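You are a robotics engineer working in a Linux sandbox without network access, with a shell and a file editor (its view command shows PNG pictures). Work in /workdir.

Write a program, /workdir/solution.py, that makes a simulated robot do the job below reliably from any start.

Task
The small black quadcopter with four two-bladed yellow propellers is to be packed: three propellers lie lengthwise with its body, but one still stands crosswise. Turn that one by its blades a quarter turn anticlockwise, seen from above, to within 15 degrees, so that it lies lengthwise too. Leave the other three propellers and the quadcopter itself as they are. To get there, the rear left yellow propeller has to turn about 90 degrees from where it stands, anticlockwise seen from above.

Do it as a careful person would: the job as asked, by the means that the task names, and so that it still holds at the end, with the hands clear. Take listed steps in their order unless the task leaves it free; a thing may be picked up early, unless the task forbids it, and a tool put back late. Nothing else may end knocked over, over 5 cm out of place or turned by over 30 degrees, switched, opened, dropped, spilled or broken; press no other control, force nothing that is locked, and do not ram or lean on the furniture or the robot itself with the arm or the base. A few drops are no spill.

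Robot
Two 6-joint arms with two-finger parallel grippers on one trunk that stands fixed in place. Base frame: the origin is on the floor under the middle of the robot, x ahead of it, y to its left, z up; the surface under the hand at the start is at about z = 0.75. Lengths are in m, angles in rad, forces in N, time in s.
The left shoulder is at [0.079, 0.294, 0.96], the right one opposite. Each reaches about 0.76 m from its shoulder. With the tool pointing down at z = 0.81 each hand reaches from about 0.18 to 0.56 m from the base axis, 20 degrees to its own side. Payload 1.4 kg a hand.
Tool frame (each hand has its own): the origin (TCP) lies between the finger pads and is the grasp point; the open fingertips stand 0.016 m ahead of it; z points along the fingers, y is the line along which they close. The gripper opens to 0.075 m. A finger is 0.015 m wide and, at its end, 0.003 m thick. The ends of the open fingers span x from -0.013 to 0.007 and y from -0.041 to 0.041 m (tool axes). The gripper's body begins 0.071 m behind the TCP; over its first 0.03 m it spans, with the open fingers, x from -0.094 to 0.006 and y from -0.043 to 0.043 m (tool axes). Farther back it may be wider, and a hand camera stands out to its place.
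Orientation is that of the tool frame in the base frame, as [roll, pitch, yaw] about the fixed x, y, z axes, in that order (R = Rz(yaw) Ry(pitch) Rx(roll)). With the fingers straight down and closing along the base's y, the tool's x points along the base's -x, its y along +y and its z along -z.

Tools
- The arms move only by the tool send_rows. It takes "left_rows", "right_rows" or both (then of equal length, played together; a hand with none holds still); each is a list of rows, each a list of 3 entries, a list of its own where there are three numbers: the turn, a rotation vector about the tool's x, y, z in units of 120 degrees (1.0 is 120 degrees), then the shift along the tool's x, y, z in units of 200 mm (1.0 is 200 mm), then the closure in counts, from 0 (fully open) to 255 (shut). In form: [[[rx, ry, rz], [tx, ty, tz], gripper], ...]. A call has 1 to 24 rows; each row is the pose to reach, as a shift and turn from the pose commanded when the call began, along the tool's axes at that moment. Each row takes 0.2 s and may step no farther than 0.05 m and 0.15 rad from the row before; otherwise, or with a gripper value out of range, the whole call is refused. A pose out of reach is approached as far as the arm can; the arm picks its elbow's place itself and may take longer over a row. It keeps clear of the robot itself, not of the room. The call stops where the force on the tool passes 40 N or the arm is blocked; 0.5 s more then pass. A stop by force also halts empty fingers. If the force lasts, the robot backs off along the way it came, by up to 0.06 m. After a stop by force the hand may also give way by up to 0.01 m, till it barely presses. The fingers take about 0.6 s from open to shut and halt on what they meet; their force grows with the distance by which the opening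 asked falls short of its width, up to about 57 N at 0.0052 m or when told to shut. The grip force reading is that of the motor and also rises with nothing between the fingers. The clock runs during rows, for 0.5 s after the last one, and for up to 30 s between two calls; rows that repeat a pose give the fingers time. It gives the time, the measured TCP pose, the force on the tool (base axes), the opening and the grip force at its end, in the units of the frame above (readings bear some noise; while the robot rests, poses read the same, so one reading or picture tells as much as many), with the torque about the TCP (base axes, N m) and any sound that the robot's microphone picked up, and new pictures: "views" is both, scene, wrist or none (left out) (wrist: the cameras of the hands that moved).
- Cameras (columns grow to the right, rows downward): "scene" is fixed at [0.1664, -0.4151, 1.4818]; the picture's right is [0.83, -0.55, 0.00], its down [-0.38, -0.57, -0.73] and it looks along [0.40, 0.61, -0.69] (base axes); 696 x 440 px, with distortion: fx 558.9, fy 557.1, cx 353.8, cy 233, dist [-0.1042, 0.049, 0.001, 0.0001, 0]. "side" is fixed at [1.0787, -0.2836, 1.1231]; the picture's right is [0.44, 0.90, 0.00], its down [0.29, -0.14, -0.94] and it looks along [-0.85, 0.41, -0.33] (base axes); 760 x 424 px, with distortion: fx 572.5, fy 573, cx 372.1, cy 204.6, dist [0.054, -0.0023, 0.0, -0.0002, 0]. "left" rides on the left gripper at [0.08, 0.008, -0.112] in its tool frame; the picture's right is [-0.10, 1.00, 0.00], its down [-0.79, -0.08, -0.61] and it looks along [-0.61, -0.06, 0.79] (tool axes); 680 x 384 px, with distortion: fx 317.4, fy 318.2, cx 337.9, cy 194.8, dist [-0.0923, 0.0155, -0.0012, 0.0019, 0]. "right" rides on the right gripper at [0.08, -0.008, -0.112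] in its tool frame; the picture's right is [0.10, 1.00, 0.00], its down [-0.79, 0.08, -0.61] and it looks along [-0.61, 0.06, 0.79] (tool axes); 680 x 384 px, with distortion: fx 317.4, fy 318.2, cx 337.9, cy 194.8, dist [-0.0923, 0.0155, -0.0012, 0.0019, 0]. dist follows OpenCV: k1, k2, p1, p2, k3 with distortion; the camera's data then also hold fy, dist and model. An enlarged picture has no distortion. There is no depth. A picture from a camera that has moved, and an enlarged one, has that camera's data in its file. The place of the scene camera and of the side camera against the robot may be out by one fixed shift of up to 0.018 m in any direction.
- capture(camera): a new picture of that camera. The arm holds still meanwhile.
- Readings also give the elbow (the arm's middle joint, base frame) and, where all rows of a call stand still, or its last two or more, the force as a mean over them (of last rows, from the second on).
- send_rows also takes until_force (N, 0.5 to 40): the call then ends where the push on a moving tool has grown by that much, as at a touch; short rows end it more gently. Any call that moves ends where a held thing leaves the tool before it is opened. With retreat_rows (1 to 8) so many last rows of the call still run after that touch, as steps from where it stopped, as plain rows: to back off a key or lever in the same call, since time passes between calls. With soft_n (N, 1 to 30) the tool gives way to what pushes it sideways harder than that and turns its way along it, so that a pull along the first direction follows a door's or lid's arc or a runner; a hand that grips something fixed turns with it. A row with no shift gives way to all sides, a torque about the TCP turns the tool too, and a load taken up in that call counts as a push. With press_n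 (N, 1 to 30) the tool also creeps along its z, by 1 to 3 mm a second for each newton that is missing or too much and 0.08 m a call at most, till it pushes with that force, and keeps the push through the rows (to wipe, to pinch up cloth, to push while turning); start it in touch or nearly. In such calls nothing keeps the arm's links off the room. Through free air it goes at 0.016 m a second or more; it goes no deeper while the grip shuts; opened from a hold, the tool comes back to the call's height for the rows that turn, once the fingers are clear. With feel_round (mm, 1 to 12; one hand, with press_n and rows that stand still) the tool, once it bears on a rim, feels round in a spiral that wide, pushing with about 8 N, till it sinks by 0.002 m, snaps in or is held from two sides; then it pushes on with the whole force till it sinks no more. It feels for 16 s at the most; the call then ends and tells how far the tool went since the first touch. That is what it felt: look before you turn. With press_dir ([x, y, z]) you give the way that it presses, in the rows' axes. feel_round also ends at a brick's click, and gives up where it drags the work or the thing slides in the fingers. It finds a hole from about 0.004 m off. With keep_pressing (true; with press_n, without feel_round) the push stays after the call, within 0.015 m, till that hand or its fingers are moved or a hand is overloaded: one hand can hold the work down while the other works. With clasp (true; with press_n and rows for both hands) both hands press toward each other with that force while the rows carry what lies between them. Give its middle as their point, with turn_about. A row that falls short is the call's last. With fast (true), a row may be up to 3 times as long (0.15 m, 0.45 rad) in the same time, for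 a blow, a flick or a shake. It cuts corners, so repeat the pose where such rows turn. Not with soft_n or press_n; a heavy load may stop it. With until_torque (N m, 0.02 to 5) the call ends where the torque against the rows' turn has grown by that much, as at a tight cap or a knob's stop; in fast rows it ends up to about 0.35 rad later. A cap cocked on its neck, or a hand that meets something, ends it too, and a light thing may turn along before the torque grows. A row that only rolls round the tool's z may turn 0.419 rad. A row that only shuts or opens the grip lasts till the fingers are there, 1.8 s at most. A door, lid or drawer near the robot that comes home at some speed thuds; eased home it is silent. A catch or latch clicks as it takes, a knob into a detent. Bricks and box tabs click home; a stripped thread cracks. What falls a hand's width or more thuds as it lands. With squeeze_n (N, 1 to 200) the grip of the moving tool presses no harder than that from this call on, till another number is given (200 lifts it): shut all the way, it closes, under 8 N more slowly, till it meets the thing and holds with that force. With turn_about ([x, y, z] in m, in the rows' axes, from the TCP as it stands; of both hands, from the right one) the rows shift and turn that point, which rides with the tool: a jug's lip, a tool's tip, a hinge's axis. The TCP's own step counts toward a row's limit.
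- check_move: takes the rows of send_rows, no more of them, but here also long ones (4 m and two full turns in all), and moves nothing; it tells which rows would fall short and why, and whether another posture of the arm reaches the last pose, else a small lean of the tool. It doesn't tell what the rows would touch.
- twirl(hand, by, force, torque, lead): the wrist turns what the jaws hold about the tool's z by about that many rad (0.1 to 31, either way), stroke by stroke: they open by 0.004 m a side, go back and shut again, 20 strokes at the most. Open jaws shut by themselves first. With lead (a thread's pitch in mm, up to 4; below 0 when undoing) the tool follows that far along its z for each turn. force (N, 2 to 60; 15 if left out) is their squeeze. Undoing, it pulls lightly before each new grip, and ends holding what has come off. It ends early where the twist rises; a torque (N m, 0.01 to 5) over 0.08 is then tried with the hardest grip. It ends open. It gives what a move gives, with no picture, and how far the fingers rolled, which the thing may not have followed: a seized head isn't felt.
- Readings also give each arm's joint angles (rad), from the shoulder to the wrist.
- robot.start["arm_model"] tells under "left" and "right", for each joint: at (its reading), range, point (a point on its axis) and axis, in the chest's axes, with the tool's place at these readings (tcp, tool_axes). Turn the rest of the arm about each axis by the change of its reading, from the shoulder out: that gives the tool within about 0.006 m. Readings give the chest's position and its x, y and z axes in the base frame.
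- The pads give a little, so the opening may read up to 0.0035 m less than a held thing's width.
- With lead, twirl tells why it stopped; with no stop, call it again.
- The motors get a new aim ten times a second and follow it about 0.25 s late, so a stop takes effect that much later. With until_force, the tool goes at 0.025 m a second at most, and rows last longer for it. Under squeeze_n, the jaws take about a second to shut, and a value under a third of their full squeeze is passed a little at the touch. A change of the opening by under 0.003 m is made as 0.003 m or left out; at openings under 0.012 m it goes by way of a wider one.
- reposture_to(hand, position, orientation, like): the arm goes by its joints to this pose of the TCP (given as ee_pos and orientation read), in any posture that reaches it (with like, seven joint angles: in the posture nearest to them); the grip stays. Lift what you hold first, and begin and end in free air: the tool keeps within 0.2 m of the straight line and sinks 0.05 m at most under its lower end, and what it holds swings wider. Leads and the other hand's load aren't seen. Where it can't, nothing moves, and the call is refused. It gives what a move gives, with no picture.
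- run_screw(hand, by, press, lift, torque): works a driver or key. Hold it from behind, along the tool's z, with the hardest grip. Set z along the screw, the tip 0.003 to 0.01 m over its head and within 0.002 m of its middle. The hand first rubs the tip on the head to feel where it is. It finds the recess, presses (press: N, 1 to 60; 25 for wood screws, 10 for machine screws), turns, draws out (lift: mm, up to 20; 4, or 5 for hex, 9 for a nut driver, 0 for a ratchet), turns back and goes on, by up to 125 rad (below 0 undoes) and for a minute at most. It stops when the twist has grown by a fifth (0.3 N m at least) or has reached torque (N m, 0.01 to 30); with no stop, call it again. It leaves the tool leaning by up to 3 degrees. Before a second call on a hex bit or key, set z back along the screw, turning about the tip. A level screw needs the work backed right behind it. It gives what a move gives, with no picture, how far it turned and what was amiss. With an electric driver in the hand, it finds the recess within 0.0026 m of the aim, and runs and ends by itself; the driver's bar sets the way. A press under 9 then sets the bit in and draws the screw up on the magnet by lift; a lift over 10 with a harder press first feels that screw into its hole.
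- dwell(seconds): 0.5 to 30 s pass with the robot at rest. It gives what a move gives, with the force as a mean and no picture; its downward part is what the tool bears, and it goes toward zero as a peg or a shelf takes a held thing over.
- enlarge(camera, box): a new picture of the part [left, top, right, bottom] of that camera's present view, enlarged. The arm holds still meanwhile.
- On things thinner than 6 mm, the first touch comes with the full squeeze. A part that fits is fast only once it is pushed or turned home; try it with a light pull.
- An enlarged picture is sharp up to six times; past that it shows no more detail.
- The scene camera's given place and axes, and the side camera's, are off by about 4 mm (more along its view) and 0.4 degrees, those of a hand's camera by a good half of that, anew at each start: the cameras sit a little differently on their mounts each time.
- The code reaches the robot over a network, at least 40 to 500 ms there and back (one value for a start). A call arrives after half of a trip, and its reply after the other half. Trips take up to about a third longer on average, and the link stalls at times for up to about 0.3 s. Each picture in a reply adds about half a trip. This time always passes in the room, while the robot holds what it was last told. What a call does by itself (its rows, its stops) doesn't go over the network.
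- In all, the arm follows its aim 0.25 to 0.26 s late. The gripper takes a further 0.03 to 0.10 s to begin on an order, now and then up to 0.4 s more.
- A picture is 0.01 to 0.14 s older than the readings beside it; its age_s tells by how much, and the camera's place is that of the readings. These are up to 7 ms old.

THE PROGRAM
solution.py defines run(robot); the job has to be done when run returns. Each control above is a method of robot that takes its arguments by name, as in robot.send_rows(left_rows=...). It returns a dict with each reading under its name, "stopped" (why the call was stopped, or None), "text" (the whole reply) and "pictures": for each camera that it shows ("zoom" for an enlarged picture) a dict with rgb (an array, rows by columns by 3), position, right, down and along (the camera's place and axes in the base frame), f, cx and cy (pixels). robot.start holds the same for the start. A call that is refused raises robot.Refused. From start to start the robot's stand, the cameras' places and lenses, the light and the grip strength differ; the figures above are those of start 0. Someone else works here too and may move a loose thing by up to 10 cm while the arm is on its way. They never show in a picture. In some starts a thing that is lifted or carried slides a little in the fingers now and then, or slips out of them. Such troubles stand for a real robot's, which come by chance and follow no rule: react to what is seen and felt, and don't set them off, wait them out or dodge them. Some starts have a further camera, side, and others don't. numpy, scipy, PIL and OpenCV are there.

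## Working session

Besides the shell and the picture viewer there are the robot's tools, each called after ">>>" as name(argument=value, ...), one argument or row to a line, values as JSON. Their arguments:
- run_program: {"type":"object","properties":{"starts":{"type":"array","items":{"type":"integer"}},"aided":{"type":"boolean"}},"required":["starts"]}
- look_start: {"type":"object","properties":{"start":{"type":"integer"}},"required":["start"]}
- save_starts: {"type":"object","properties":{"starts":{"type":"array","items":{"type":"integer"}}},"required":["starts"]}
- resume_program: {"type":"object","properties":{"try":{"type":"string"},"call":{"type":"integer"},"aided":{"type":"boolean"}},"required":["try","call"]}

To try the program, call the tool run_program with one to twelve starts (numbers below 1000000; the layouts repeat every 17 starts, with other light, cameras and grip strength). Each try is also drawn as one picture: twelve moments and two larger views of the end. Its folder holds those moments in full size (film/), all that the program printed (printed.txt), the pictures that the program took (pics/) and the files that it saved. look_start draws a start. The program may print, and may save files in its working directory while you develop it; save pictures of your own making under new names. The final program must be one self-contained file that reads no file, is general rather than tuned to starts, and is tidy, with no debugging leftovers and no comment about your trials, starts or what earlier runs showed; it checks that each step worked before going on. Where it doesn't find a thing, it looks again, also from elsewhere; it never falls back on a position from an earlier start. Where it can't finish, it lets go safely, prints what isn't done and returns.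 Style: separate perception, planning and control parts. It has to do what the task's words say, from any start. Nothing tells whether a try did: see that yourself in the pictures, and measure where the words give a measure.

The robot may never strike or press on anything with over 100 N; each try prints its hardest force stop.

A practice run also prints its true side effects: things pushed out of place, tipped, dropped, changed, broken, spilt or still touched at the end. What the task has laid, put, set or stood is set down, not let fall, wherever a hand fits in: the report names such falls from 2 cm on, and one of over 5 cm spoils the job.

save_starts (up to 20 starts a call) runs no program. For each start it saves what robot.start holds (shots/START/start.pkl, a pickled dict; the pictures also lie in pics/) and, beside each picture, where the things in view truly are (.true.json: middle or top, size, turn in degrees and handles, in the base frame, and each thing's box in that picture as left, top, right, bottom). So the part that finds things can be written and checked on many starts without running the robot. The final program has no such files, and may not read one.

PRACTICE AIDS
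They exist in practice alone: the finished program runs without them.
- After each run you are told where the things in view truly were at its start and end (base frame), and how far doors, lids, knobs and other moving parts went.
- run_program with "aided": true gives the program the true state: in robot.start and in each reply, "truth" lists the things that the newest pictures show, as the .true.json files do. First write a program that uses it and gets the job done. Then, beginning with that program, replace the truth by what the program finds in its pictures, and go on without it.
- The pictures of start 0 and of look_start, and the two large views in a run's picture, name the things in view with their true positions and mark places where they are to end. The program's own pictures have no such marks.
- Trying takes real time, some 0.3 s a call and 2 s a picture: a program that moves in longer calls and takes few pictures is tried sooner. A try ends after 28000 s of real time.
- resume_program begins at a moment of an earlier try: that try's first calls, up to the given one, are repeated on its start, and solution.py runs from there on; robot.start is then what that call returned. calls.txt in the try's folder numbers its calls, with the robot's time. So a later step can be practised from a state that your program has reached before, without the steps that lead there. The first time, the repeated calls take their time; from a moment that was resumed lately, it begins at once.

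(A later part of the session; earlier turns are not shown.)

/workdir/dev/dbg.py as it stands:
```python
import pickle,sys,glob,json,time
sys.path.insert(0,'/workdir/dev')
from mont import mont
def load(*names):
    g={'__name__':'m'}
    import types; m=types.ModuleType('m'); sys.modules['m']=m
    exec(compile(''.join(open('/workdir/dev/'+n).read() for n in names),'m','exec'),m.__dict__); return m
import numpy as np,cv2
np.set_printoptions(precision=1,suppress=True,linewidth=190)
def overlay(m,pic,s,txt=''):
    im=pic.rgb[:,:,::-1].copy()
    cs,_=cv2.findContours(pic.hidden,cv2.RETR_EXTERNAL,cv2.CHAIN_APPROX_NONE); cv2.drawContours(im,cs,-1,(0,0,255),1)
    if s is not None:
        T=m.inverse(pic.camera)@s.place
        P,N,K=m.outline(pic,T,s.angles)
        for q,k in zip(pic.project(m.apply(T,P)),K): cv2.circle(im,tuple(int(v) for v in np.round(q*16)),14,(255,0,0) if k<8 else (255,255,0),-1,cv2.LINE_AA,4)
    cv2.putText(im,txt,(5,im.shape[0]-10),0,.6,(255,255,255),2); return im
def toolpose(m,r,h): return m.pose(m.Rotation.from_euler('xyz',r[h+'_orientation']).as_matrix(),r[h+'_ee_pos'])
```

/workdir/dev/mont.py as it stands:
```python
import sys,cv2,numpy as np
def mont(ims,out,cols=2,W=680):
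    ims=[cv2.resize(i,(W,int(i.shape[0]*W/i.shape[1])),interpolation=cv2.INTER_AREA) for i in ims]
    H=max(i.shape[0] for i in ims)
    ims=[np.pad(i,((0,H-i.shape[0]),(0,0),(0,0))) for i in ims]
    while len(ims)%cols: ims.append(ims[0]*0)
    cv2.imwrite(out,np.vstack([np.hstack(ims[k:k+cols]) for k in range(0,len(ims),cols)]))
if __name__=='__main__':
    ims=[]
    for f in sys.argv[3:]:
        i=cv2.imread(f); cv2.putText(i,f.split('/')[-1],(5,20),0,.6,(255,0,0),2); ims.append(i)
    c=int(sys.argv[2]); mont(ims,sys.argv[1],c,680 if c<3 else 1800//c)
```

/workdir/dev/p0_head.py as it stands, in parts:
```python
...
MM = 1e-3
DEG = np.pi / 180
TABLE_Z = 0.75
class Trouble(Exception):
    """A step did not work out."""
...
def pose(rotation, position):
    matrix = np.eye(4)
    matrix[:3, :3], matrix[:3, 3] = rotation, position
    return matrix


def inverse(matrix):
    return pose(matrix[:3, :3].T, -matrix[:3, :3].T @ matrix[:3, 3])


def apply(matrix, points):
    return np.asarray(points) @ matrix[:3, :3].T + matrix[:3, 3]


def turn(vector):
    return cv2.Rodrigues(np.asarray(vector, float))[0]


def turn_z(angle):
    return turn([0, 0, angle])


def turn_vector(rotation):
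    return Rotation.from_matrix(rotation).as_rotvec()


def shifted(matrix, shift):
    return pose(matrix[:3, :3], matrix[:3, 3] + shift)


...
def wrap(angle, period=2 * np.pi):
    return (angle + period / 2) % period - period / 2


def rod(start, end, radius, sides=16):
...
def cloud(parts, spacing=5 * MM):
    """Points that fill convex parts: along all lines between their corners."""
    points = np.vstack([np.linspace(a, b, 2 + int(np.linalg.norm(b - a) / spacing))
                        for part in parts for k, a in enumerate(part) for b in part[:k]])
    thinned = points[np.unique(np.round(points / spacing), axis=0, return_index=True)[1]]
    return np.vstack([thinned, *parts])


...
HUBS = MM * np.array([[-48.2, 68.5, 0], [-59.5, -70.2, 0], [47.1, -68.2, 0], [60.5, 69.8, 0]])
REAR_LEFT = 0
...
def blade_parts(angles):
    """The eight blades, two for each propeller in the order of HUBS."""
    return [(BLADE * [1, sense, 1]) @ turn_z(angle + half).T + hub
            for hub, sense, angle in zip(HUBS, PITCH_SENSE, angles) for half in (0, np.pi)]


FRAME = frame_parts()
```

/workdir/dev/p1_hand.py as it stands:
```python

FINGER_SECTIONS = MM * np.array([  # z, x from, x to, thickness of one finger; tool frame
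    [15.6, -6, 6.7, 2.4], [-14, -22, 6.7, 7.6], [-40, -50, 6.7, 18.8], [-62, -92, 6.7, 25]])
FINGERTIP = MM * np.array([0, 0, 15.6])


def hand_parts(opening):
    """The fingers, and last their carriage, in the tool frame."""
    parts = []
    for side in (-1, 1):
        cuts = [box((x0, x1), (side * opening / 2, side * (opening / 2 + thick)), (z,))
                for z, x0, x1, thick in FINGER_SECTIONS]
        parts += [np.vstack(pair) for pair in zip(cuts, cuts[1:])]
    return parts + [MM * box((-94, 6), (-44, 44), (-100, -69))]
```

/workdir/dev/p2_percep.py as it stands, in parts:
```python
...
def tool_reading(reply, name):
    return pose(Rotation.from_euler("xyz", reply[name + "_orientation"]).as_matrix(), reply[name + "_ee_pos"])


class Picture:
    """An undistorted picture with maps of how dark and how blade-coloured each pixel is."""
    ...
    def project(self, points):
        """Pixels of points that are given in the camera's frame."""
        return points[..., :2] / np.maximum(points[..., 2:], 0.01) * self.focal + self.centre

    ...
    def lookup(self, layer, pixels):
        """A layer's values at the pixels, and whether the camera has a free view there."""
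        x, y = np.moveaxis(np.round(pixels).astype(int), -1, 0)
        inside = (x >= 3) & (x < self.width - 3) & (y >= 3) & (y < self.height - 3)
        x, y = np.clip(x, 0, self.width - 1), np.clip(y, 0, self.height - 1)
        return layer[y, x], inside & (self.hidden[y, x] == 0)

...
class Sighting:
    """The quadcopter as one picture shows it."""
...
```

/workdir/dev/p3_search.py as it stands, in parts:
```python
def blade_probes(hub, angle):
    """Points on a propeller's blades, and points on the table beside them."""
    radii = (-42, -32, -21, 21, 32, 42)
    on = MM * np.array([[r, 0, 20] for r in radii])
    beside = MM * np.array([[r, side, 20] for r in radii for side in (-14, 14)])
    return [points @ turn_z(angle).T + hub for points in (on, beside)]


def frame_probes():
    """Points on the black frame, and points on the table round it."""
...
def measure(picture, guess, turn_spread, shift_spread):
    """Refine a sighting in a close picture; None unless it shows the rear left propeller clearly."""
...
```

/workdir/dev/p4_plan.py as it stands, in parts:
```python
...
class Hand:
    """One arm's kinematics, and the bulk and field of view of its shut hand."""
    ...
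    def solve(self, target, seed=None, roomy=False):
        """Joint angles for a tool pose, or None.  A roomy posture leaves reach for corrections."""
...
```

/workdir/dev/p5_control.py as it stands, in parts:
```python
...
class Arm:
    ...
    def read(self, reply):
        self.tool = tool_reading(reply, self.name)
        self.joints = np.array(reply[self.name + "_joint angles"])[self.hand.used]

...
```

>>> run_program(
  starts=[0,3,6,9,17,20],
)

```text
start 0: the program ran to its end; ended at 35 s after 19 calls; force stops 2, the hardest at 55 N; side effects: none; picture: runs/007_start0/film.png
truly, at the start (base frame, m): rear left yellow propeller middle [0.694, 0.043, 0.767], turned to 0.0 degrees (shut 0.0, open 360.0); sponge middle [0.29, -0.262, 0.766]; cleaning dish middle [0.184, -0.368, 0.763], turned 135.0 degrees; rear right yellow propeller middle [0.587, -0.048, 0.767], turned to 31.0 degrees (shut 0.0, open 360.0); front right bare motor middle [0.55, -0.386, 0.771], turned to -0.0 degrees (shut 0.0, open 360.0); front right yellow propeller middle [0.664, -0.122, 0.767], turned to 357.0 degrees (shut 0.0, open 360.0); small quadcopter middle [0.668, -0.03, 0.78], turned 135.0 degrees
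truly, at the end (base frame, m): rear left yellow propeller middle [0.694, 0.043, 0.767], turned to 6.8 degrees (shut 0.0, open 360.0); small quadcopter middle [0.667, -0.03, 0.78], turned 135.0 degrees; front left yellow propeller middle [0.771, -0.034, 0.767], turned to 335.0 degrees (shut 0.0, open 360.0); rear right yellow propeller middle [0.587, -0.048, 0.767], turned to 31.0 degrees (shut 0.0, open 360.0); front right yellow propeller middle [0.664, -0.122, 0.767], turned to 357.0 degrees (shut 0.0, open 360.0); sponge middle [0.29, -0.262, 0.766]; cleaning dish middle [0.184, -0.368, 0.763], turned 135.0 degrees; front right bare motor middle [0.55, -0.386, 0.771], turned to -0.0 degrees (shut 0.0, open 360.0); third head strap link middle [0.729, -0.289, 0.762], turned to -0.0 degrees (shut -60.0, open 60.0); fourth head strap link middle [0.762, -0.286, 0.762], turned to -0.0 degrees (shut -60.0, open 60.0); front left bare motor middle [0.475, -0.534, 0.771], turned to 0.0 degrees (shut 0.0, open 360.0); second head strap link middle [0.717, -0.319, 0.762], turned to -0.0 degrees (shut -60.0, open 60.0); fifth head strap link middle [0.792, -0.306, 0.762], turned to -0.0 degrees (shut -60.0, open 60.0); spiral cable wrap middle [0.747, -0.325, 0.756], turned 67.0 degrees; bare quadcopter middle [0.585, -0.497, 0.78], turned 153.0 degrees; first head strap link middle [0.725, -0.348, 0.762], turned to -0.0 degrees (shut -60.0, open 60.0)
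truly, parts that move: rear left yellow propeller turns from 0 (shut) to 360 (open) degrees: 0 at the start, 0 to 6.8 on the way, 6.8 at the end; rear right yellow propeller turns from 0 (shut) to 360 (open) degrees: 31 at the start, 31 to 31 on the way, 31 at the end; front right bare motor turns from 0 (shut) to 360 (open) degrees: -0 at the start, -0 to -0 on the way, -0 at the end; front right yellow propeller turns from 0 (shut) to 360 (open) degrees: 357 at the start, 357 to 357 on the way, 357 at the end; front left bare motor turns from 0 (shut) to 360 (open) degrees: 0 at the start, 0 to 0 on the way, 0 at the end; rear right bare motor turns from 0 (shut) to 360 (open) degrees: -0 at the start, -0 to -0 on the way, -0 at the end; second head strap link turns from -60 (shut) to 60 (open) degrees: -0 at the start, -0 to -0 on the way, -0 at the end; first head strap link turns from -60 (shut) to 60 (open) degrees: -0 at the start, -0 to -0 on the way, -0 at the end

start 3: the program crashed; ended at 0 s after 0 calls; force stops 0; side effects: none; picture: runs/007_start3/film.png
truly, at the start (base frame, m): rear left yellow propeller middle [0.694, 0.043, 0.767], turned to 0.0 degrees (shut 0.0, open 360.0); sponge middle [0.29, -0.262, 0.766]; rear right yellow propeller middle [0.587, -0.048, 0.767], turned to 31.0 degrees (shut 0.0, open 360.0); cleaning dish middle [0.184, -0.368, 0.763], turned 135.0 degrees; front right yellow propeller middle [0.664, -0.122, 0.767], turned to 357.0 degrees (shut 0.0, open 360.0); front right bare motor middle [0.55, -0.386, 0.771], turned to -0.0 degrees (shut 0.0, open 360.0); small quadcopter middle [0.668, -0.03, 0.78], turned 135.0 degrees
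truly, at the end (base frame, m): rear left yellow propeller middle [0.694, 0.043, 0.767], turned to 0.0 degrees (shut 0.0, open 360.0); sponge middle [0.29, -0.262, 0.766]; rear right yellow propeller middle [0.587, -0.048, 0.767], turned to 31.0 degrees (shut 0.0, open 360.0); cleaning dish middle [0.184, -0.368, 0.763], turned 135.0 degrees; front right yellow propeller middle [0.664, -0.122, 0.767], turned to 357.0 degrees (shut 0.0, open 360.0); front right bare motor middle [0.55, -0.386, 0.771], turned to -0.0 degrees (shut 0.0, open 360.0); small quadcopter middle [0.668, -0.03, 0.78], turned 135.0 degrees
truly, parts that move: rear left yellow propeller turns from 0 (shut) to 360 (open) degrees: 0 at the start, 0 to 0 on the way, 0 at the end; rear right yellow propeller turns from 0 (shut) to 360 (open) degrees: 31 at the start, 31 to 31 on the way, 31 at the end; front right yellow propeller turns from 0 (shut) to 360 (open) degrees: 357 at the start, 357 to 357 on the way, 357 at the end; front right bare motor turns from 0 (shut) to 360 (open) degrees: -0 at the start, -0 to -0 on the way, -0 at the end
Traceback (most recent call last):
  File "solution.py", line 738, in run
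    job=Job(robot); job.find(); job.take('left'); job.inspect(None); arm=job.arm; h=arm.hand; s=job.sighting; log=[]
                    ~~~~~~~~^^
  File "solution.py", line 656, in find
    sweep = plan_sweep([arm.hand for arm in self.arms.values()], self.sighting, np.pi)
  File "solution.py", line 511, in plan_sweep
    raise Trouble("no hand can reach the propeller with room to spare")
<run_path>.Trouble: no hand can reach the propeller with room to spare

start 6: the program crashed; ended at 0 s after 0 calls; force stops 0; side effects: none; picture: runs/007_start6/film.png
truly, at the start (base frame, m): rear left yellow propeller middle [0.694, 0.043, 0.767], turned to 0.0 degrees (shut 0.0, open 360.0); sponge middle [0.29, -0.262, 0.766]; cleaning dish middle [0.184, -0.368, 0.763], turned 135.0 degrees; rear right yellow propeller middle [0.587, -0.048, 0.767], turned to 31.0 degrees (shut 0.0, open 360.0); front right bare motor middle [0.55, -0.386, 0.771], turned to -0.0 degrees (shut 0.0, open 360.0); front right yellow propeller middle [0.664, -0.122, 0.767], turned to 357.0 degrees (shut 0.0, open 360.0); small quadcopter middle [0.668, -0.03, 0.78], turned 135.0 degrees
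truly, at the end (base frame, m): rear left yellow propeller middle [0.694, 0.043, 0.767], turned to 0.0 degrees (shut 0.0, open 360.0); sponge middle [0.29, -0.262, 0.766]; cleaning dish middle [0.184, -0.368, 0.763], turned 135.0 degrees; rear right yellow propeller middle [0.587, -0.048, 0.767], turned to 31.0 degrees (shut 0.0, open 360.0); front right bare motor middle [0.55, -0.386, 0.771], turned to -0.0 degrees (shut 0.0, open 360.0); front right yellow propeller middle [0.664, -0.122, 0.767], turned to 357.0 degrees (shut 0.0, open 360.0); small quadcopter middle [0.668, -0.03, 0.78], turned 135.0 degrees
truly, parts that move: rear left yellow propeller turns from 0 (shut) to 360 (open) degrees: 0 at the start, 0 to 0 on the way, 0 at the end; rear right yellow propeller turns from 0 (shut) to 360 (open) degrees: 31 at the start, 31 to 31 on the way, 31 at the end; front right bare motor turns from 0 (shut) to 360 (open) degrees: -0 at the start, -0 to -0 on the way, -0 at the end; front right yellow propeller turns from 0 (shut) to 360 (open) degrees: 357 at the start, 357 to 357 on the way, 357 at the end
Traceback (most recent call last):
  File "solution.py", line 738, in run
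    job=Job(robot); job.find(); job.take('left'); job.inspect(None); arm=job.arm; h=arm.hand; s=job.sighting; log=[]
                    ~~~~~~~~^^
  File "solution.py", line 656, in find
    sweep = plan_sweep([arm.hand for arm in self.arms.values()], self.sighting, np.pi)
  File "solution.py", line 511, in plan_sweep
    raise Trouble("no hand can reach the propeller with room to spare")
<run_path>.Trouble: no hand can reach the propeller with room to spare

start 9: the program crashed; ended at 0 s after 0 calls; force stops 0; side effects: none; picture: runs/007_start9/film.png
truly, at the start (base frame, m): rear left yellow propeller middle [0.694, 0.043, 0.767], turned to 0.0 degrees (shut 0.0, open 360.0); sponge middle [0.29, -0.262, 0.766]; cleaning dish middle [0.184, -0.368, 0.763], turned 135.0 degrees; rear right yellow propeller middle [0.587, -0.048, 0.767], turned to 31.0 degrees (shut 0.0, open 360.0); front right bare motor middle [0.55, -0.386, 0.771], turned to -0.0 degrees (shut 0.0, open 360.0); front right yellow propeller middle [0.664, -0.122, 0.767], turned to 357.0 degrees (shut 0.0, open 360.0); small quadcopter middle [0.668, -0.03, 0.78], turned 135.0 degrees
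truly, at the end (base frame, m): rear left yellow propeller middle [0.694, 0.043, 0.767], turned to 0.0 degrees (shut 0.0, open 360.0); sponge middle [0.29, -0.262, 0.766]; cleaning dish middle [0.184, -0.368, 0.763], turned 135.0 degrees; rear right yellow propeller middle [0.587, -0.048, 0.767], turned to 31.0 degrees (shut 0.0, open 360.0); front right bare motor middle [0.55, -0.386, 0.771], turned to -0.0 degrees (shut 0.0, open 360.0); front right yellow propeller middle [0.664, -0.122, 0.767], turned to 357.0 degrees (shut 0.0, open 360.0); small quadcopter middle [0.668, -0.03, 0.78], turned 135.0 degrees
truly, parts that move: rear left yellow propeller turns from 0 (shut) to 360 (open) degrees: 0 at the start, 0 to 0 on the way, 0 at the end; rear right yellow propeller turns from 0 (shut) to 360 (open) degrees: 31 at the start, 31 to 31 on the way, 31 at the end; front right bare motor turns from 0 (shut) to 360 (open) degrees: -0 at the start, -0 to -0 on the way, -0 at the end; front right yellow propeller turns from 0 (shut) to 360 (open) degrees: 357 at the start, 357 to 357 on the way, 357 at the end
Traceback (most recent call last):
  File "solution.py", line 738, in run
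    job=Job(robot); job.find(); job.take('left'); job.inspect(None); arm=job.arm; h=arm.hand; s=job.sighting; log=[]
                    ~~~~~~~~^^
  File "solution.py", line 656, in find
    sweep = plan_sweep([arm.hand for arm in self.arms.values()], self.sighting, np.pi)
  File "solution.py", line 511, in plan_sweep
    raise Trouble("no hand can reach the propeller with room to spare")
<run_path>.Trouble: no hand can reach the propeller with room to spare

start 17: the program ran to its end; ended at 28 s after 15 calls; force stops 2, the hardest at 40 N; side effects: small prop is still touched; picture: runs/007_start17/film.png
truly, at the start (base frame, m): rear left yellow propeller middle [0.694, 0.043, 0.767], turned to 0.0 degrees (shut 0.0, open 360.0); sponge middle [0.29, -0.262, 0.766]; cleaning dish middle [0.184, -0.368, 0.763], turned 135.0 degrees; rear right yellow propeller middle [0.587, -0.048, 0.767], turned to 31.0 degrees (shut 0.0, open 360.0)
truly, at the end (base frame, m): rear left yellow propeller middle [0.694, 0.043, 0.767], turned to -0.8 degrees (shut 0.0, open 360.0); small quadcopter middle [0.667, -0.03, 0.78], turned 135.0 degrees; front left yellow propeller middle [0.771, -0.034, 0.767], turned to 335.0 degrees (shut 0.0, open 360.0); rear right yellow propeller middle [0.587, -0.048, 0.767], turned to 31.0 degrees (shut 0.0, open 360.0); front right yellow propeller middle [0.664, -0.122, 0.767], turned to 357.0 degrees (shut 0.0, open 360.0); sponge middle [0.29, -0.262, 0.766]; cleaning dish middle [0.184, -0.368, 0.763], turned 135.0 degrees; third head strap link middle [0.729, -0.289, 0.762], turned to -0.0 degrees (shut -60.0, open 60.0); front right bare motor middle [0.55, -0.386, 0.771], turned to -0.0 degrees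 (shut 0.0, open 360.0); fourth head strap link middle [0.762, -0.286, 0.762], turned to -0.0 degrees (shut -60.0, open 60.0); second head strap link middle [0.717, -0.319, 0.762], turned to -0.0 degrees (shut -60.0, open 60.0); fifth head strap link middle [0.792, -0.306, 0.762], turned to -0.0 degrees (shut -60.0, open 60.0); front left bare motor middle [0.475, -0.534, 0.771], turned to 0.0 degrees (shut 0.0, open 360.0); spiral cable wrap middle [0.747, -0.325, 0.756], turned 67.0 degrees; first head strap link middle [0.725, -0.348, 0.762], turned to -0.0 degrees (shut -60.0, open 60.0); sixth head strap link middle [0.811, -0.332, 0.762], turned to -0.0 degrees (shut -60.0, open 60.0)
truly, parts that move: rear left yellow propeller turns from 0 (shut) to 360 (open) degrees: 0 at the start, -0.8 to 0 on the way, -0.8 at the end; rear right yellow propeller turns from 0 (shut) to 360 (open) degrees: 31 at the start, 31 to 31 on the way, 31 at the end; front right bare motor turns from 0 (shut) to 360 (open) degrees: -0 at the start, -0 to -0 on the way, -0 at the end; front left bare motor turns from 0 (shut) to 360 (open) degrees: 0 at the start, 0 to 0 on the way, 0 at the end; front right yellow propeller turns from 0 (shut) to 360 (open) degrees: 357 at the start, 357 to 357 on the way, 357 at the end; rear right bare motor turns from 0 (shut) to 360 (open) degrees: -0 at the start, -0 to -0 on the way, -0 at the end; second head strap link turns from -60 (shut) to 60 (open) degrees: -0 at the start, -0 to -0 on the way, -0 at the end; front left yellow propeller turns from 0 (shut) to 360 (open) degrees: 335 at the start, 335 to 335 on the way, 335 at the end

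start 20: the program crashed; ended at 0 s after 0 calls; force stops 0; side effects: none; picture: runs/007_start20/film.png
truly, at the start (base frame, m): rear left yellow propeller middle [0.694, 0.043, 0.767], turned to 0.0 degrees (shut 0.0, open 360.0); sponge middle [0.29, -0.262, 0.766]; cleaning dish middle [0.184, -0.368, 0.763], turned 135.0 degrees; rear right yellow propeller middle [0.587, -0.048, 0.767], turned to 31.0 degrees (shut 0.0, open 360.0)
truly, at the end (base frame, m): rear left yellow propeller middle [0.694, 0.043, 0.767], turned to 0.0 degrees (shut 0.0, open 360.0); sponge middle [0.29, -0.262, 0.766]; cleaning dish middle [0.184, -0.368, 0.763], turned 135.0 degrees; rear right yellow propeller middle [0.587, -0.048, 0.767], turned to 31.0 degrees (shut 0.0, open 360.0)
truly, parts that move: rear left yellow propeller turns from 0 (shut) to 360 (open) degrees: 0 at the start, 0 to 0 on the way, 0 at the end; rear right yellow propeller turns from 0 (shut) to 360 (open) degrees: 31 at the start, 31 to 31 on the way, 31 at the end
Traceback (most recent call last):
  File "solution.py", line 738, in run
    job=Job(robot); job.find(); job.take('left'); job.inspect(None); arm=job.arm; h=arm.hand; s=job.sighting; log=[]
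                    ~~~~~~~~^^
  File "solution.py", line 656, in find
    sweep = plan_sweep([arm.hand for arm in self.arms.values()], self.sighting, np.pi)
  File "solution.py", line 511, in plan_sweep
    raise Trouble("no hand can reach the propeller with room to spare")
<run_path>.Trouble: no hand can reach the propeller with room to spare
```

```bash
cd /workdir; cat > /tmp/t4.py <<'EOF'
exec(open('/workdir/dev/dbg.py').read())
m=load('p0_head.py','p1_hand.py','p2_percep.py','p3_search.py','p4_plan.py')
st=pickle.load(open('shots/0/start.pkl','rb')); h=m.Hand(st,'left')
Dt=m.pose(m.turn_z(-np.pi/4),[.6788,-.0405,.75]); ims=[]
def multi(p,place,ang):
    best=None
    for d in ([0,0,0],[.015,0,0],[-.015,0,0],[0,0,.015],[0,0,-.015],[0,.015,0],[0,-.015,0],[0,0,.03],[0,0,-.03],[0,0,.05]):
        s=m.measure(p,m.Sighting(m.shifted(place,d),ang.copy()),.02,.02)
        if s and (best is None or s.frame_match+s.blade_match[0]>best.frame_match+best.blade_match[0]): best=s
        if best and best.blade_match[0]>.8 and best.frame_match>.4: break
    return best
for run in sys.argv[1:]:
    place,ang,cam,log=pickle.load(open(f'runs/{run}/log.pkl','rb')); print(run,'look rot',np.degrees(m.turn_vector(Dt[:3,:3]@place[:3,:3].T)))
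    for d,T,r,r2,c in log:
        print('d',d,'cmd',T[:3,3]*1000,r['stopped'],'REACH' if 'out of reach' in r['text'] else '',r['time_s'])
        for rr,shot in ((r,r['pictures']['left']),(r2,c)):
            tool=m.tool_reading(rr,'left'); p=m.Picture(shot,tool); s=multi(p,place,ang)
            txt='   read %s q %s F %s'%(tool[:3,3]*1000,np.array(rr['left_joint angles'])[[1,3,4]]*1000,np.array(rr['left_wrist_force']))
            if s:
                place=s.place; true=Dt@m.inverse(s.place)@tool; q=h.solve(true,np.array([.3,1.2,.9,.4,1.5,1.7]))
                print(txt,'true-read',(true-tool)[:3,3]*1000,'rot',np.degrees(m.turn_vector(true[:3,:3]@tool[:3,:3].T)),'qt',None if q is None else (q[1:4]*1000).round(),'%.2f'%s.blade_match[0])
            else: print(txt)
        ims.append(overlay(m,p,s,str(d)))
mont(ims,'/tmp/m0.png',4,450)
EOF
python /tmp/t4.py 007_start0 007_start17; python -c "
import pickle
for d,T,r,r2,c in pickle.load(open('/workdir/runs/007_start0/log.pkl','rb'))[3]:
    if r['stopped'] or 'reach' in r['text']: print(d,r['text'][:420].split('time_s')[0],'...',[l for l in r['text'].split('\n') if ':' not in l[:22]])
"
```

```text
007_start0 look rot [ 3.6  4.4 -0.3]
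d -0.03 cmd [661.1  26.  867.4] None  20.9
   read [661.7  25.7 874.9] q [ 976. 1150.  180.] F [-6.6  3.   0.4] true-read [  3.7   5.4 -17.9] rot [ 3.1  5.4 -0.3] qt [1073.  958.  383.] 0.94
   read [661.7  25.7 875. ] q [ 976. 1150.  180.] F [-6.7  1.6  1.5] true-read [  3.7   5.5 -17.5] rot [ 2.9  5.6 -0.3] qt [1074.  952.  390.] 0.94
d -0.01 cmd [679.4  17.9 867.2] None  24.2
   read [679.7  17.7 874.8] q [1075.  963.  267.] F [-6.   2.8  0.8] true-read [  4.1   7.3 -18.6] rot [ 2.9  5.7 -0.1] qt [1207.  698.  511.] 0.85
   read [679.7  17.7 874.8] q [1075.  962.  267.] F [-6.7  2.  -0.1] true-read [  4.2   7.4 -18.7] rot [ 2.9  5.7 -0.1] qt [1206.  700.  509.] 0.85
d 0.005 cmd [693.1  11.9 867. ] None  27.5
   read [694.1  12.3 874.1] q [1175.  766.  363.] F [-10.    3.7   0. ] true-read [  2.    8.7 -20. ] rot [ 2.8  5.5 -0.2] qt [1372.  375.  667.] 0.84
   read [694.1  12.3 874.1] q [1175.  766.  363.] F [-10.4   3.5   1. ] true-read [  2.    8.6 -20. ] rot [ 2.9  5.5 -0.2] qt [1372.  375.  667.] 0.84
d 0.02 cmd [706.8   5.8 866.7] None  30.9
   read [712.1   5.5 887.4] q [1328.  431.  517.] F [-11.    5.    2.1]
   read [697.6  11.5 840.3] q [1335.  532.  508.] F [-33.3  12.7  -3.3]
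d 0.03 cmd [716.    1.8 866.6] stopped in row 3 (left hand): the force on the tool passed its limit at 55 N (the readings are from after the stop); the commanded pose is now the measured one REACH 33.2
   read [690.8  13.  822.2] q [1353.  541.  525.] F [-6.   2.  -2.2]
   read [697.9  11.1 841.5] q [1346.  508.  525.] F [10.1 -3.7 -0.9] true-read [-11.3  13.3 -20.6] rot [ 3.   5.6 -0.2] qt [1448.  309.  733.] 0.90
007_start17 look rot [ 3.5  4.5 -0.7]
d -0.03 cmd [672.   25.9 875.3] None  17.8
   read [672.5  25.  883.3] q [1000. 1089.  188.] F [-8.5  2.7  0.7] true-read [  4.2   9.1 -20.3] rot [ 2.8  4.9 -0.4] qt [1091.  925.  359.] 0.91
   read [672.5  25.  883.3] q [1000. 1089.  188.] F [-7.1  2.6  1. ] true-read [  4.3   9.3 -20.1] rot [ 2.6  5.  -0.4] qt [1092.  921.  363.] 0.93
d -0.01 cmd [690.4  17.9 875.6] None  20.7
   read [692.3  17.6 884.2] q [1114.  866.  297.] F [-8.7  3.2 -0.3] true-read [  3.3  10.5 -20.7] rot [ 2.4  5.4 -0.2] qt [1243.  621.  518.] 0.86
   read [692.3  17.5 884.3] q [1114.  866.  297.] F [-9.2  3.2  0.7] true-read [  3.4  10.7 -20.5] rot [ 2.3  5.6 -0.1] qt [1247.  610.  526.] 0.86
d 0.005 cmd [704.1  12.  875.7] None  23.7
   read [703.8  13.  882.3] q [1215.  670.  396.] F [-12.6   4.6  -0.7] true-read [ -0.1  12.6 -21.1] rot [ 2.5  5.5 -0.1] qt None 0.86
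   read [703.9  12.9 882.4] q [1215.  670.  396.] F [-12.1   4.5  -0.8] true-read [ -0.1  12.6 -21. ] rot [ 2.4  5.7 -0. ] qt None 0.86
d 0.02 cmd [717.9   6.  875.9] stopped in row 5 (left hand): the force on the tool passed its limit at 40 N (the readings are from after the stop); the commanded pose is now the measured one REACH 26.6
   read [709.8  10.8 860.1] q [1351.  466.  496.] F [1.4 0.2 0.3]
   read [691.   17.6 810.5] q [1365.  557.  510.] F [14.6 -5.  -2.1] true-read [-5.7 12.8 -4.6] rot [ 2.   4.1 -0. ] qt [1438.  376.  695.] 0.95
0.03  ... ['left hand out of reach, approached as far as the arm can: row 3 (row 3: the arm is stretched; short by 0.004 m and 0.0 rad)', "left joints allow a turn about the tool's z of: [0.175, -0.175]", 'stopped in row 3 (left hand): the force on the tool passed its limit at 55 N (the readings are from after the stop); the commanded pose is now the measured one']
```

```bash
cd /workdir; cat > dev/p4_plan.py <<'EOF'
# ----------------------------------------------------------------------------------- planning

PUSH_RADIUS = 38 * MM       # of the fingertips' arc round the motor
PUSH_HEIGHT = 13.5 * MM     # of the fingertips: between the table and the blade
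HOVER = 50 * MM             # a lift at which the hand is clear of the quadcopter
LEAD = 20 * DEG             # the blade runs about this far ahead of the fingertips
RUN_UP = 30 * DEG           # the fingertips come down this far behind the blade
ELBOW = 2                   # the joint whose angle tells how bent the arm is; stretched, it is unsteady


class Hand:
    """One arm's kinematics, and the bulk and field of view of its shut hand."""

    def __init__(self, start, name):
        model = start["arm_model"][name]
        chest = pose(np.array(start["chest axes"]).T, start["chest position"])
        self.name = name
        self.used = np.linalg.norm(model["axis"], axis=1) > 0.5
        self.home, self.limits, points, axes = (np.array(model[key])[self.used]
                                                for key in ("at", "range", "point", "axis"))
        self.points = apply(chest, points)
        self.axes = axes @ chest[:3, :3].T / np.linalg.norm(axes, axis=1, keepdims=True)
        self.tool = chest @ pose(Rotation.from_matrix(np.transpose(model["tool_axes"])).as_matrix(),
                                 model["tcp"])
        self.skew = np.eye(3)       # turns the tool's axes as read into its true ones
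        x, y, _ = self.tool[:3, 3] - self.points[0]
        self.rest = self.home.copy()
        self.rest[0] -= np.arctan2(y, x) * self.axes[0, 2]
        self.view = Picture(start["pictures"][name], tool_reading(start, name))
        self.camera = inverse(tool_reading(start, name)) @ self.view.camera
        lens = self.camera[:3, 3]
        wrist = rod([-0.044, 0, -0.08], [-0.044, 0, -0.2], 0.032, 8)
        housing = rod(lens, lens - 0.025 * self.camera[:3, 2], 0.022, 8)
        stalk = rod(lens - [0, 0, 0.013], [-0.02, 0, lens[2] - 0.013], 0.005, 4)
        self.bulk = cloud(hand_parts(0.0) + [wrist, housing, stalk], 7 * MM)

    def as_read(self, tool):
        return pose(self.skew.T @ tool[:3, :3], tool[:3, 3])

    def forward(self, joints):
        """The tool's pose as read, and the Jacobian, at these joint angles."""
        link, axes, points = np.eye(4), [], []
        for axis, point, change in zip(self.axes, self.points, joints - self.home):
            axes.append(link[:3, :3] @ axis)
            points.append(apply(link, point))
            link = link @ turn_about(point, axis * change)
        tool = link @ self.tool
        return tool, np.hstack([np.cross(axes, tool[:3, 3] - points), axes]).T

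    def solve(self, target, seed, bend):
        """Joint angles for a pose as read, with the elbow bent by `bend` at least, or None."""
        low, high = (self.limits + [0.03, -0.03]).T
        low[ELBOW] = bend
        joints = seed
        for _ in range(20):
            tool, jacobian = self.forward(joints)
            error = np.r_[target[:3, 3] - tool[:3, 3], turn_vector(target[:3, :3] @ tool[:3, :3].T)]
            if np.linalg.norm(error) < 5e-5:
                return joints
            step = np.linalg.solve(jacobian.T @ jacobian + 1e-6 * np.eye(6), jacobian.T @ error)
            joints = np.clip(joints + step / max(1, 2 * np.abs(step).max()), low, high)
        return None

    def reaches(self, tool, bend):
        """Whether the elbow stays that bent at the pose, both truly and as read."""
        return all(self.solve(target, self.home, bend) is not None for target in (tool, self.as_read(tool)))

    def attitude(self, spot, swing, tilt, roll):
        """Fingers leaning outward by tilt, swung from the arm's line to the spot, and rolled."""
        x, y, _ = spot - self.points[0]
        return turn_z(np.arctan2(y, x) + swing) @ turn([0, np.pi - tilt, 0]) @ turn_z(roll)

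    def sees(self, tool, points):
        """The share of the points that the camera has in free view, and how steeply it sees them."""
        camera = tool @ self.camera
        _, free = self.view.lookup(self.view.hidden, self.view.project(apply(inverse(camera), points)))
        ray = camera[:3, 3] - points.mean(0)
        return free.mean(), ray[2] / np.linalg.norm(ray)


@dataclass
class Sweep:
    """The fingertips' arc round the motor.  A bearing is an angle on it, counted like the blade's."""
    hand: Hand
    rotation: np.ndarray    # of the tool
    half: float             # 0 or pi: which of the two blades is pushed
    sense: float            # 1 for anticlockwise, -1 for clockwise

    def tool(self, place, bearing, lift=0.0):
        spot = HUBS[REAR_LEFT] + turn_z(bearing + self.half) @ [PUSH_RADIUS, 0, PUSH_HEIGHT + lift]
        return pose(self.rotation, apply(place, spot) - self.rotation @ FINGERTIP)

    def whereabouts(self, place, tool, near):
        """The fingertips' bearing, radius and lift with the tool at this pose."""
        x, y, z = apply(inverse(place) @ tool, FINGERTIP) - HUBS[REAR_LEFT]
        return near + wrap(np.arctan2(y, x) - self.half - near), np.hypot(x, y), z - PUSH_HEIGHT


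class Obstacles:
    """Distances to all of the quadcopter but the blades that are to be turned, in its frame."""
    CORNER, CELL, SHAPE = np.array([-0.2, -0.2, 0.0]), 2.5 * MM, (160, 160, 40)

    def __init__(self, angles):
        blades = [part for k, part in enumerate(blade_parts(angles)) if k // 2 != REAR_LEFT]
        caps = [rod(hub + [0, 0, 17 * MM], hub + [0, 0, 25 * MM], 7 * MM, 8) for hub in HUBS]
        empty = np.ones(self.SHAPE, bool)
        empty[self.cells(cloud(FRAME + blades + caps, self.CELL))] = False
        self.distances = distance_transform_edt(empty) * self.CELL

    def cells(self, points):
        cells = np.round((points - self.CORNER) / self.CELL).astype(int)
        return tuple(np.clip(cells, 0, np.subtract(self.SHAPE, 1)).T)

    def clearance(self, points):
        return self.distances[self.cells(points)].min()


def plan_sweep(hands, sighting, goal, bend=0.7, like=None):
    """The reachable sweep with the most room and the best view (near `like`, if given), or None."""
    place, angle = sighting.place, sighting.angles[REAR_LEFT]
    sense = np.sign(goal - angle)
    bearings = np.linspace(angle - sense * RUN_UP, goal - sense * LEAD, 5)
    obstacles, hub = Obstacles(sighting.angles), apply(place, HUBS[REAR_LEFT])
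    watched = [apply(place, blade_probes(HUBS[REAR_LEFT], bearing + sense * LEAD)[0]) for bearing in bearings]
    options = []
    for hand, half, swing, tilt, roll in product(hands, (0, np.pi), (0, -15, 15, -35, 35), range(20, 65, 2),
                                                 (-104, -97, -90, -70, 70, 90, 97, 104)):
        sweep = Sweep(hand, hand.attitude(hub, swing * DEG, tilt * DEG, roll * DEG), half, sense)
        if like and (half != like.half or angle_between(sweep.rotation, like.rotation) > 20 * DEG):
            continue
        tools = [sweep.tool(place, bearing) for bearing in bearings]
        bulks = [apply(inverse(place) @ tool, hand.bulk) for tool in tools]
        above_table = bulks[0][hand.bulk[:, 2] < -0.03, 2].min() - 5 * MM
        room = min(above_table, *map(obstacles.clearance, bulks))
        if room > 4 * MM:
            shares, steepness = np.transpose([hand.sees(*view) for view in zip(tools, watched)])
            merit = min(room / (12 * MM), 1) + shares.mean() / 2 + steepness.min() - (tilt + abs(swing)) / 100
            if shares.min() > 0.15 and steepness.min() > 0.4:
                options.append((merit, sweep, tools))
    for _, sweep, tools in sorted(options, key=lambda option: -option[0]):
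        raised = [shifted(tool, [0, 0, HOVER]) for tool in (tools[0], tools[-1])]
        if all(sweep.hand.reaches(tool, bend) for tool in tools + raised):
            return sweep
    return None


def plan_look(hand, sighting, like, distance):
    """A tool pose, turned much like `like`, from which the camera sees most of the quadcopter."""
    middle = sighting.place[:3, 3]
    if like is None:
        side = np.cross(middle - hand.points[0], sighting.place[:3, :3] @ HUBS[REAR_LEFT])[2]
        like = hand.attitude(middle, 0, 45 * DEG, -np.copysign(100 * DEG, side))
    points = apply(sighting.place, np.vstack(blade_parts(sighting.angles) + [frame_probes()[0]]))
    options = []
    for tilt, roll, right, down, scale in product(range(0, 71, 10), (-100, -50, 0, 50, 100),
                                                  np.arange(-0.6, 0.61, 0.15), (-0.35, -0.25, -0.15),
                                                  (1, 1.15, 1.3)):
        rotation = hand.attitude(middle, 0, tilt * DEG, roll * DEG)
        ray = np.array([right, down, 1]) / np.linalg.norm([right, down, 1])
        tool = pose(rotation, middle - rotation @ apply(hand.camera, ray * distance * scale))
        if apply(tool, hand.bulk)[:, 2].min() > TABLE_Z + 0.11:
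            share, steepness = hand.sees(tool, points)
            options.append((share + 0.5 * steepness - 0.3 * angle_between(rotation, like) - 0.2 * scale, tool))
    for _, tool in sorted(options, key=lambda option: -option[0]):
        if hand.reaches(tool, 1.0):
            return tool
    raise Trouble("the hand cannot bring its camera to the quadcopter")


EOF
python - <<'EOF'
s=open('/workdir/dev/p0_head.py').read()
s=s.replace('''def shifted(''','''def turn_about(point, vector):
    return pose(turn(vector), point - turn(vector) @ point)


def angle_between(first, second):
    return np.arccos(np.clip((np.sum(first * second) - 1) / 2, -1, 1))


def shifted(''')
open('/workdir/dev/p0_head.py','w').write(s)
EOF
cat > /tmp/t.py <<'EOF'
exec(open('/workdir/dev/dbg.py').read())
m=load('p0_head.py','p1_hand.py','p2_percep.py','p3_search.py','p4_plan.py')
st=pickle.load(open('shots/0/start.pkl','rb')); H=[m.Hand(st,h) for h in('left','right')]
def desc(h,R):
    z=R[:,2]; tilt=np.arccos(-z[2]); hd=np.arctan2(z[1],z[0]); R0=m.turn_z(hd)@m.turn([0,np.pi-tilt,0]); roll=m.turn_vector(R0.T@R)[2]; return '%s hd %.0f tilt %.0f roll %.0f'%(h.name,*np.degrees([hd,tilt,roll]))
for xy in ((.6788,-.0405),(.6435,-.076),(.6078,-.0405)):
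  for nm,rot,off in (('nom',[0,0,0],[0,0,0]),('A',[3,5.5,0],[-4,-8,20]),('B',[2,-5.7,-1.6],[11,3,-4]),('B+',[-2,-6,0],[18,-7,-10])):
   for a in (93,200):
    H[0].skew=m.turn(np.radians(rot)); D=m.pose(m.turn_z(-np.pi/4),np.array([*xy,.75])+np.array(off)/1000); s=m.Sighting(D,np.radians([a,0,0,0])); t=time.time()
    sw=m.plan_sweep(H[:1],s,np.radians(181)); t1=time.time()
    if sw is None: print(xy,nm,a,'NONE'); continue
    L=m.plan_look(sw.hand,s,sw.rotation,.22); O=m.Obstacles(s.angles); B=[m.apply(m.inverse(D)@sw.tool(D,b),sw.hand.bulk) for b in np.radians(np.linspace(a-30*sw.sense,181-20*sw.sense,5))]
    print(xy,nm,a,desc(sw.hand,sw.rotation),'half %.0f'%sw.half,'clear',np.array([O.clearance(b) for b in B])*1000,'table %.0f'%(1000*B[0][sw.hand.bulk[:,2]<-.03,2].min()),'| look',desc(sw.hand,L[:3,:3]),'sees %.2f'%sw.hand.sees(L,m.apply(D,np.vstack(m.blade_parts(s.angles))))[0],'%.1f s'%(t1-t))
EOF
python /tmp/t.py
```

```text
(0.6788, -0.0405) nom 93 left hd -22 tilt 48 roll -104 half 0 clear [11.2 16.  16.  17.  22.6] table 21 | look left hd -29 tilt 60 roll -100 sees 0.91 2.4 s
(0.6788, -0.0405) nom 200 left hd -22 tilt 32 roll -97 half 0 clear [11.5 14.8 19.7 24.2 23.6] table 43 | look left hd -29 tilt 50 roll -100 sees 0.86 2.3 s
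(0.6788, -0.0405) A 93 left hd -23 tilt 48 roll -104 half 0 clear [11.2 16.  16.  17.  22.6] table 21 | look left hd -30 tilt 60 roll -100 sees 0.91 2.2 s
(0.6788, -0.0405) A 200 left hd -23 tilt 34 roll -97 half 0 clear [12.5 16.  20.2 25.5 25.7] table 41 | look left hd -30 tilt 50 roll -100 sees 0.86 2.3 s
(0.6788, -0.0405) B 93 left hd -7 tilt 54 roll -104 half 0 clear [ 5.  11.7 15.4 16.8 20.2] table 10 | look left hd -28 tilt 60 roll -100 sees 0.90 2.9 s
(0.6788, -0.0405) B 200 left hd -22 tilt 40 roll -97 half 0 clear [12.5 16.  20.6 25.  25.7] table 37 | look left hd -28 tilt 50 roll -100 sees 0.86 2.5 s
(0.6788, -0.0405) B+ 93 NONE
(0.6788, -0.0405) B+ 200 left hd -22 tilt 42 roll -104 half 0 clear [11.7 16.  19.5 25.  23.6] table 32 | look left hd -29 tilt 60 roll -100 sees 0.91 2.6 s
(0.6435, -0.076) nom 93 left hd -26 tilt 42 roll -104 half 0 clear [14.6 16.  16.  16.8 22.6] table 32 | look left hd -33 tilt 60 roll -100 sees 0.95 1.7 s
(0.6435, -0.076) nom 200 left hd -26 tilt 28 roll -97 half 0 clear [13.5 16.8 22.4 25.5 25.7] table 46 | look left hd -33 tilt 60 roll -100 sees 0.95 1.9 s
(0.6435, -0.076) A 93 left hd -27 tilt 42 roll -104 half 0 clear [14.6 16.  16.  16.8 22.6] table 32 | look left hd -34 tilt 60 roll -100 sees 0.95 1.6 s
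(0.6435, -0.076) A 200 left hd -27 tilt 26 roll -104 half 0 clear [12.7 15.8 19.7 24.6 23.6] table 45 | look left hd -34 tilt 60 roll -100 sees 0.95 1.8 s
(0.6435, -0.076) B 93 left hd -26 tilt 48 roll -104 half 0 clear [11.2 16.  16.  18.7 22.5] table 21 | look left hd -32 tilt 60 roll -100 sees 0.95 2.1 s
(0.6435, -0.076) B 200 left hd -26 tilt 34 roll -104 half 0 clear [12.2 16.  21.4 25.  23.6] table 39 | look left hd -32 tilt 60 roll -100 sees 0.95 2.0 s
(0.6435, -0.076) B+ 93 left hd -26 tilt 56 roll -97 half 0 clear [10.3 14.6 16.  17.5 22.6] table 15 | look left hd -32 tilt 60 roll -100 sees 0.95 2.3 s
(0.6435, -0.076) B+ 200 left hd -26 tilt 36 roll -104 half 0 clear [12.5 16.8 22.5 25.5 23.6] table 37 | look left hd -32 tilt 60 roll -100 sees 0.95 2.0 s
(0.6078, -0.0405) nom 93 left hd -25 tilt 30 roll -104 half 0 clear [17.5 19.2 16.  16.8 22.6] table 42 | look left hd -32 tilt 50 roll -100 sees 0.93 1.3 s
(0.6078, -0.0405) nom 200 left hd -25 tilt 32 roll -104 half 3 clear [13.5 13.5 14.4 14.6 12.7] table 40 | look left hd -32 tilt 50 roll -100 sees 0.93 1.3 s
(0.6078, -0.0405) A 93 left hd -25 tilt 30 roll -104 half 0 clear [17.5 19.2 16.  16.8 22.6] table 42 | look left hd -33 tilt 50 roll -100 sees 0.93 1.2 s
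(0.6078, -0.0405) A 200 left hd -25 tilt 32 roll -104 half 3 clear [13.5 13.5 12.7 13.5 12.7] table 40 | look left hd -33 tilt 50 roll -100 sees 0.93 1.2 s
(0.6078, -0.0405) B 93 left hd -24 tilt 36 roll -104 half 0 clear [14.8 17.7 16.  16.8 22.6] table 37 | look left hd -31 tilt 50 roll -100 sees 0.93 1.3 s
(0.6078, -0.0405) B 200 left hd -24 tilt 20 roll -104 half 0 clear [11.5 15.4 18.4 23.  23.6] table 49 | look left hd -31 tilt 50 roll -100 sees 0.93 1.4 s
(0.6078, -0.0405) B+ 93 left hd -25 tilt 40 roll -104 half 0 clear [14.6 16.  16.  16.8 22.6] table 34 | look left hd -32 tilt 50 roll -100 sees 0.93 1.4 s
(0.6078, -0.0405) B+ 200 left hd -25 tilt 26 roll -97 half 0 clear [12.7 15.8 20.3 25.5 25.7] table 47 | look left hd -32 tilt 50 roll -100 sees 0.93 1.6 s
```

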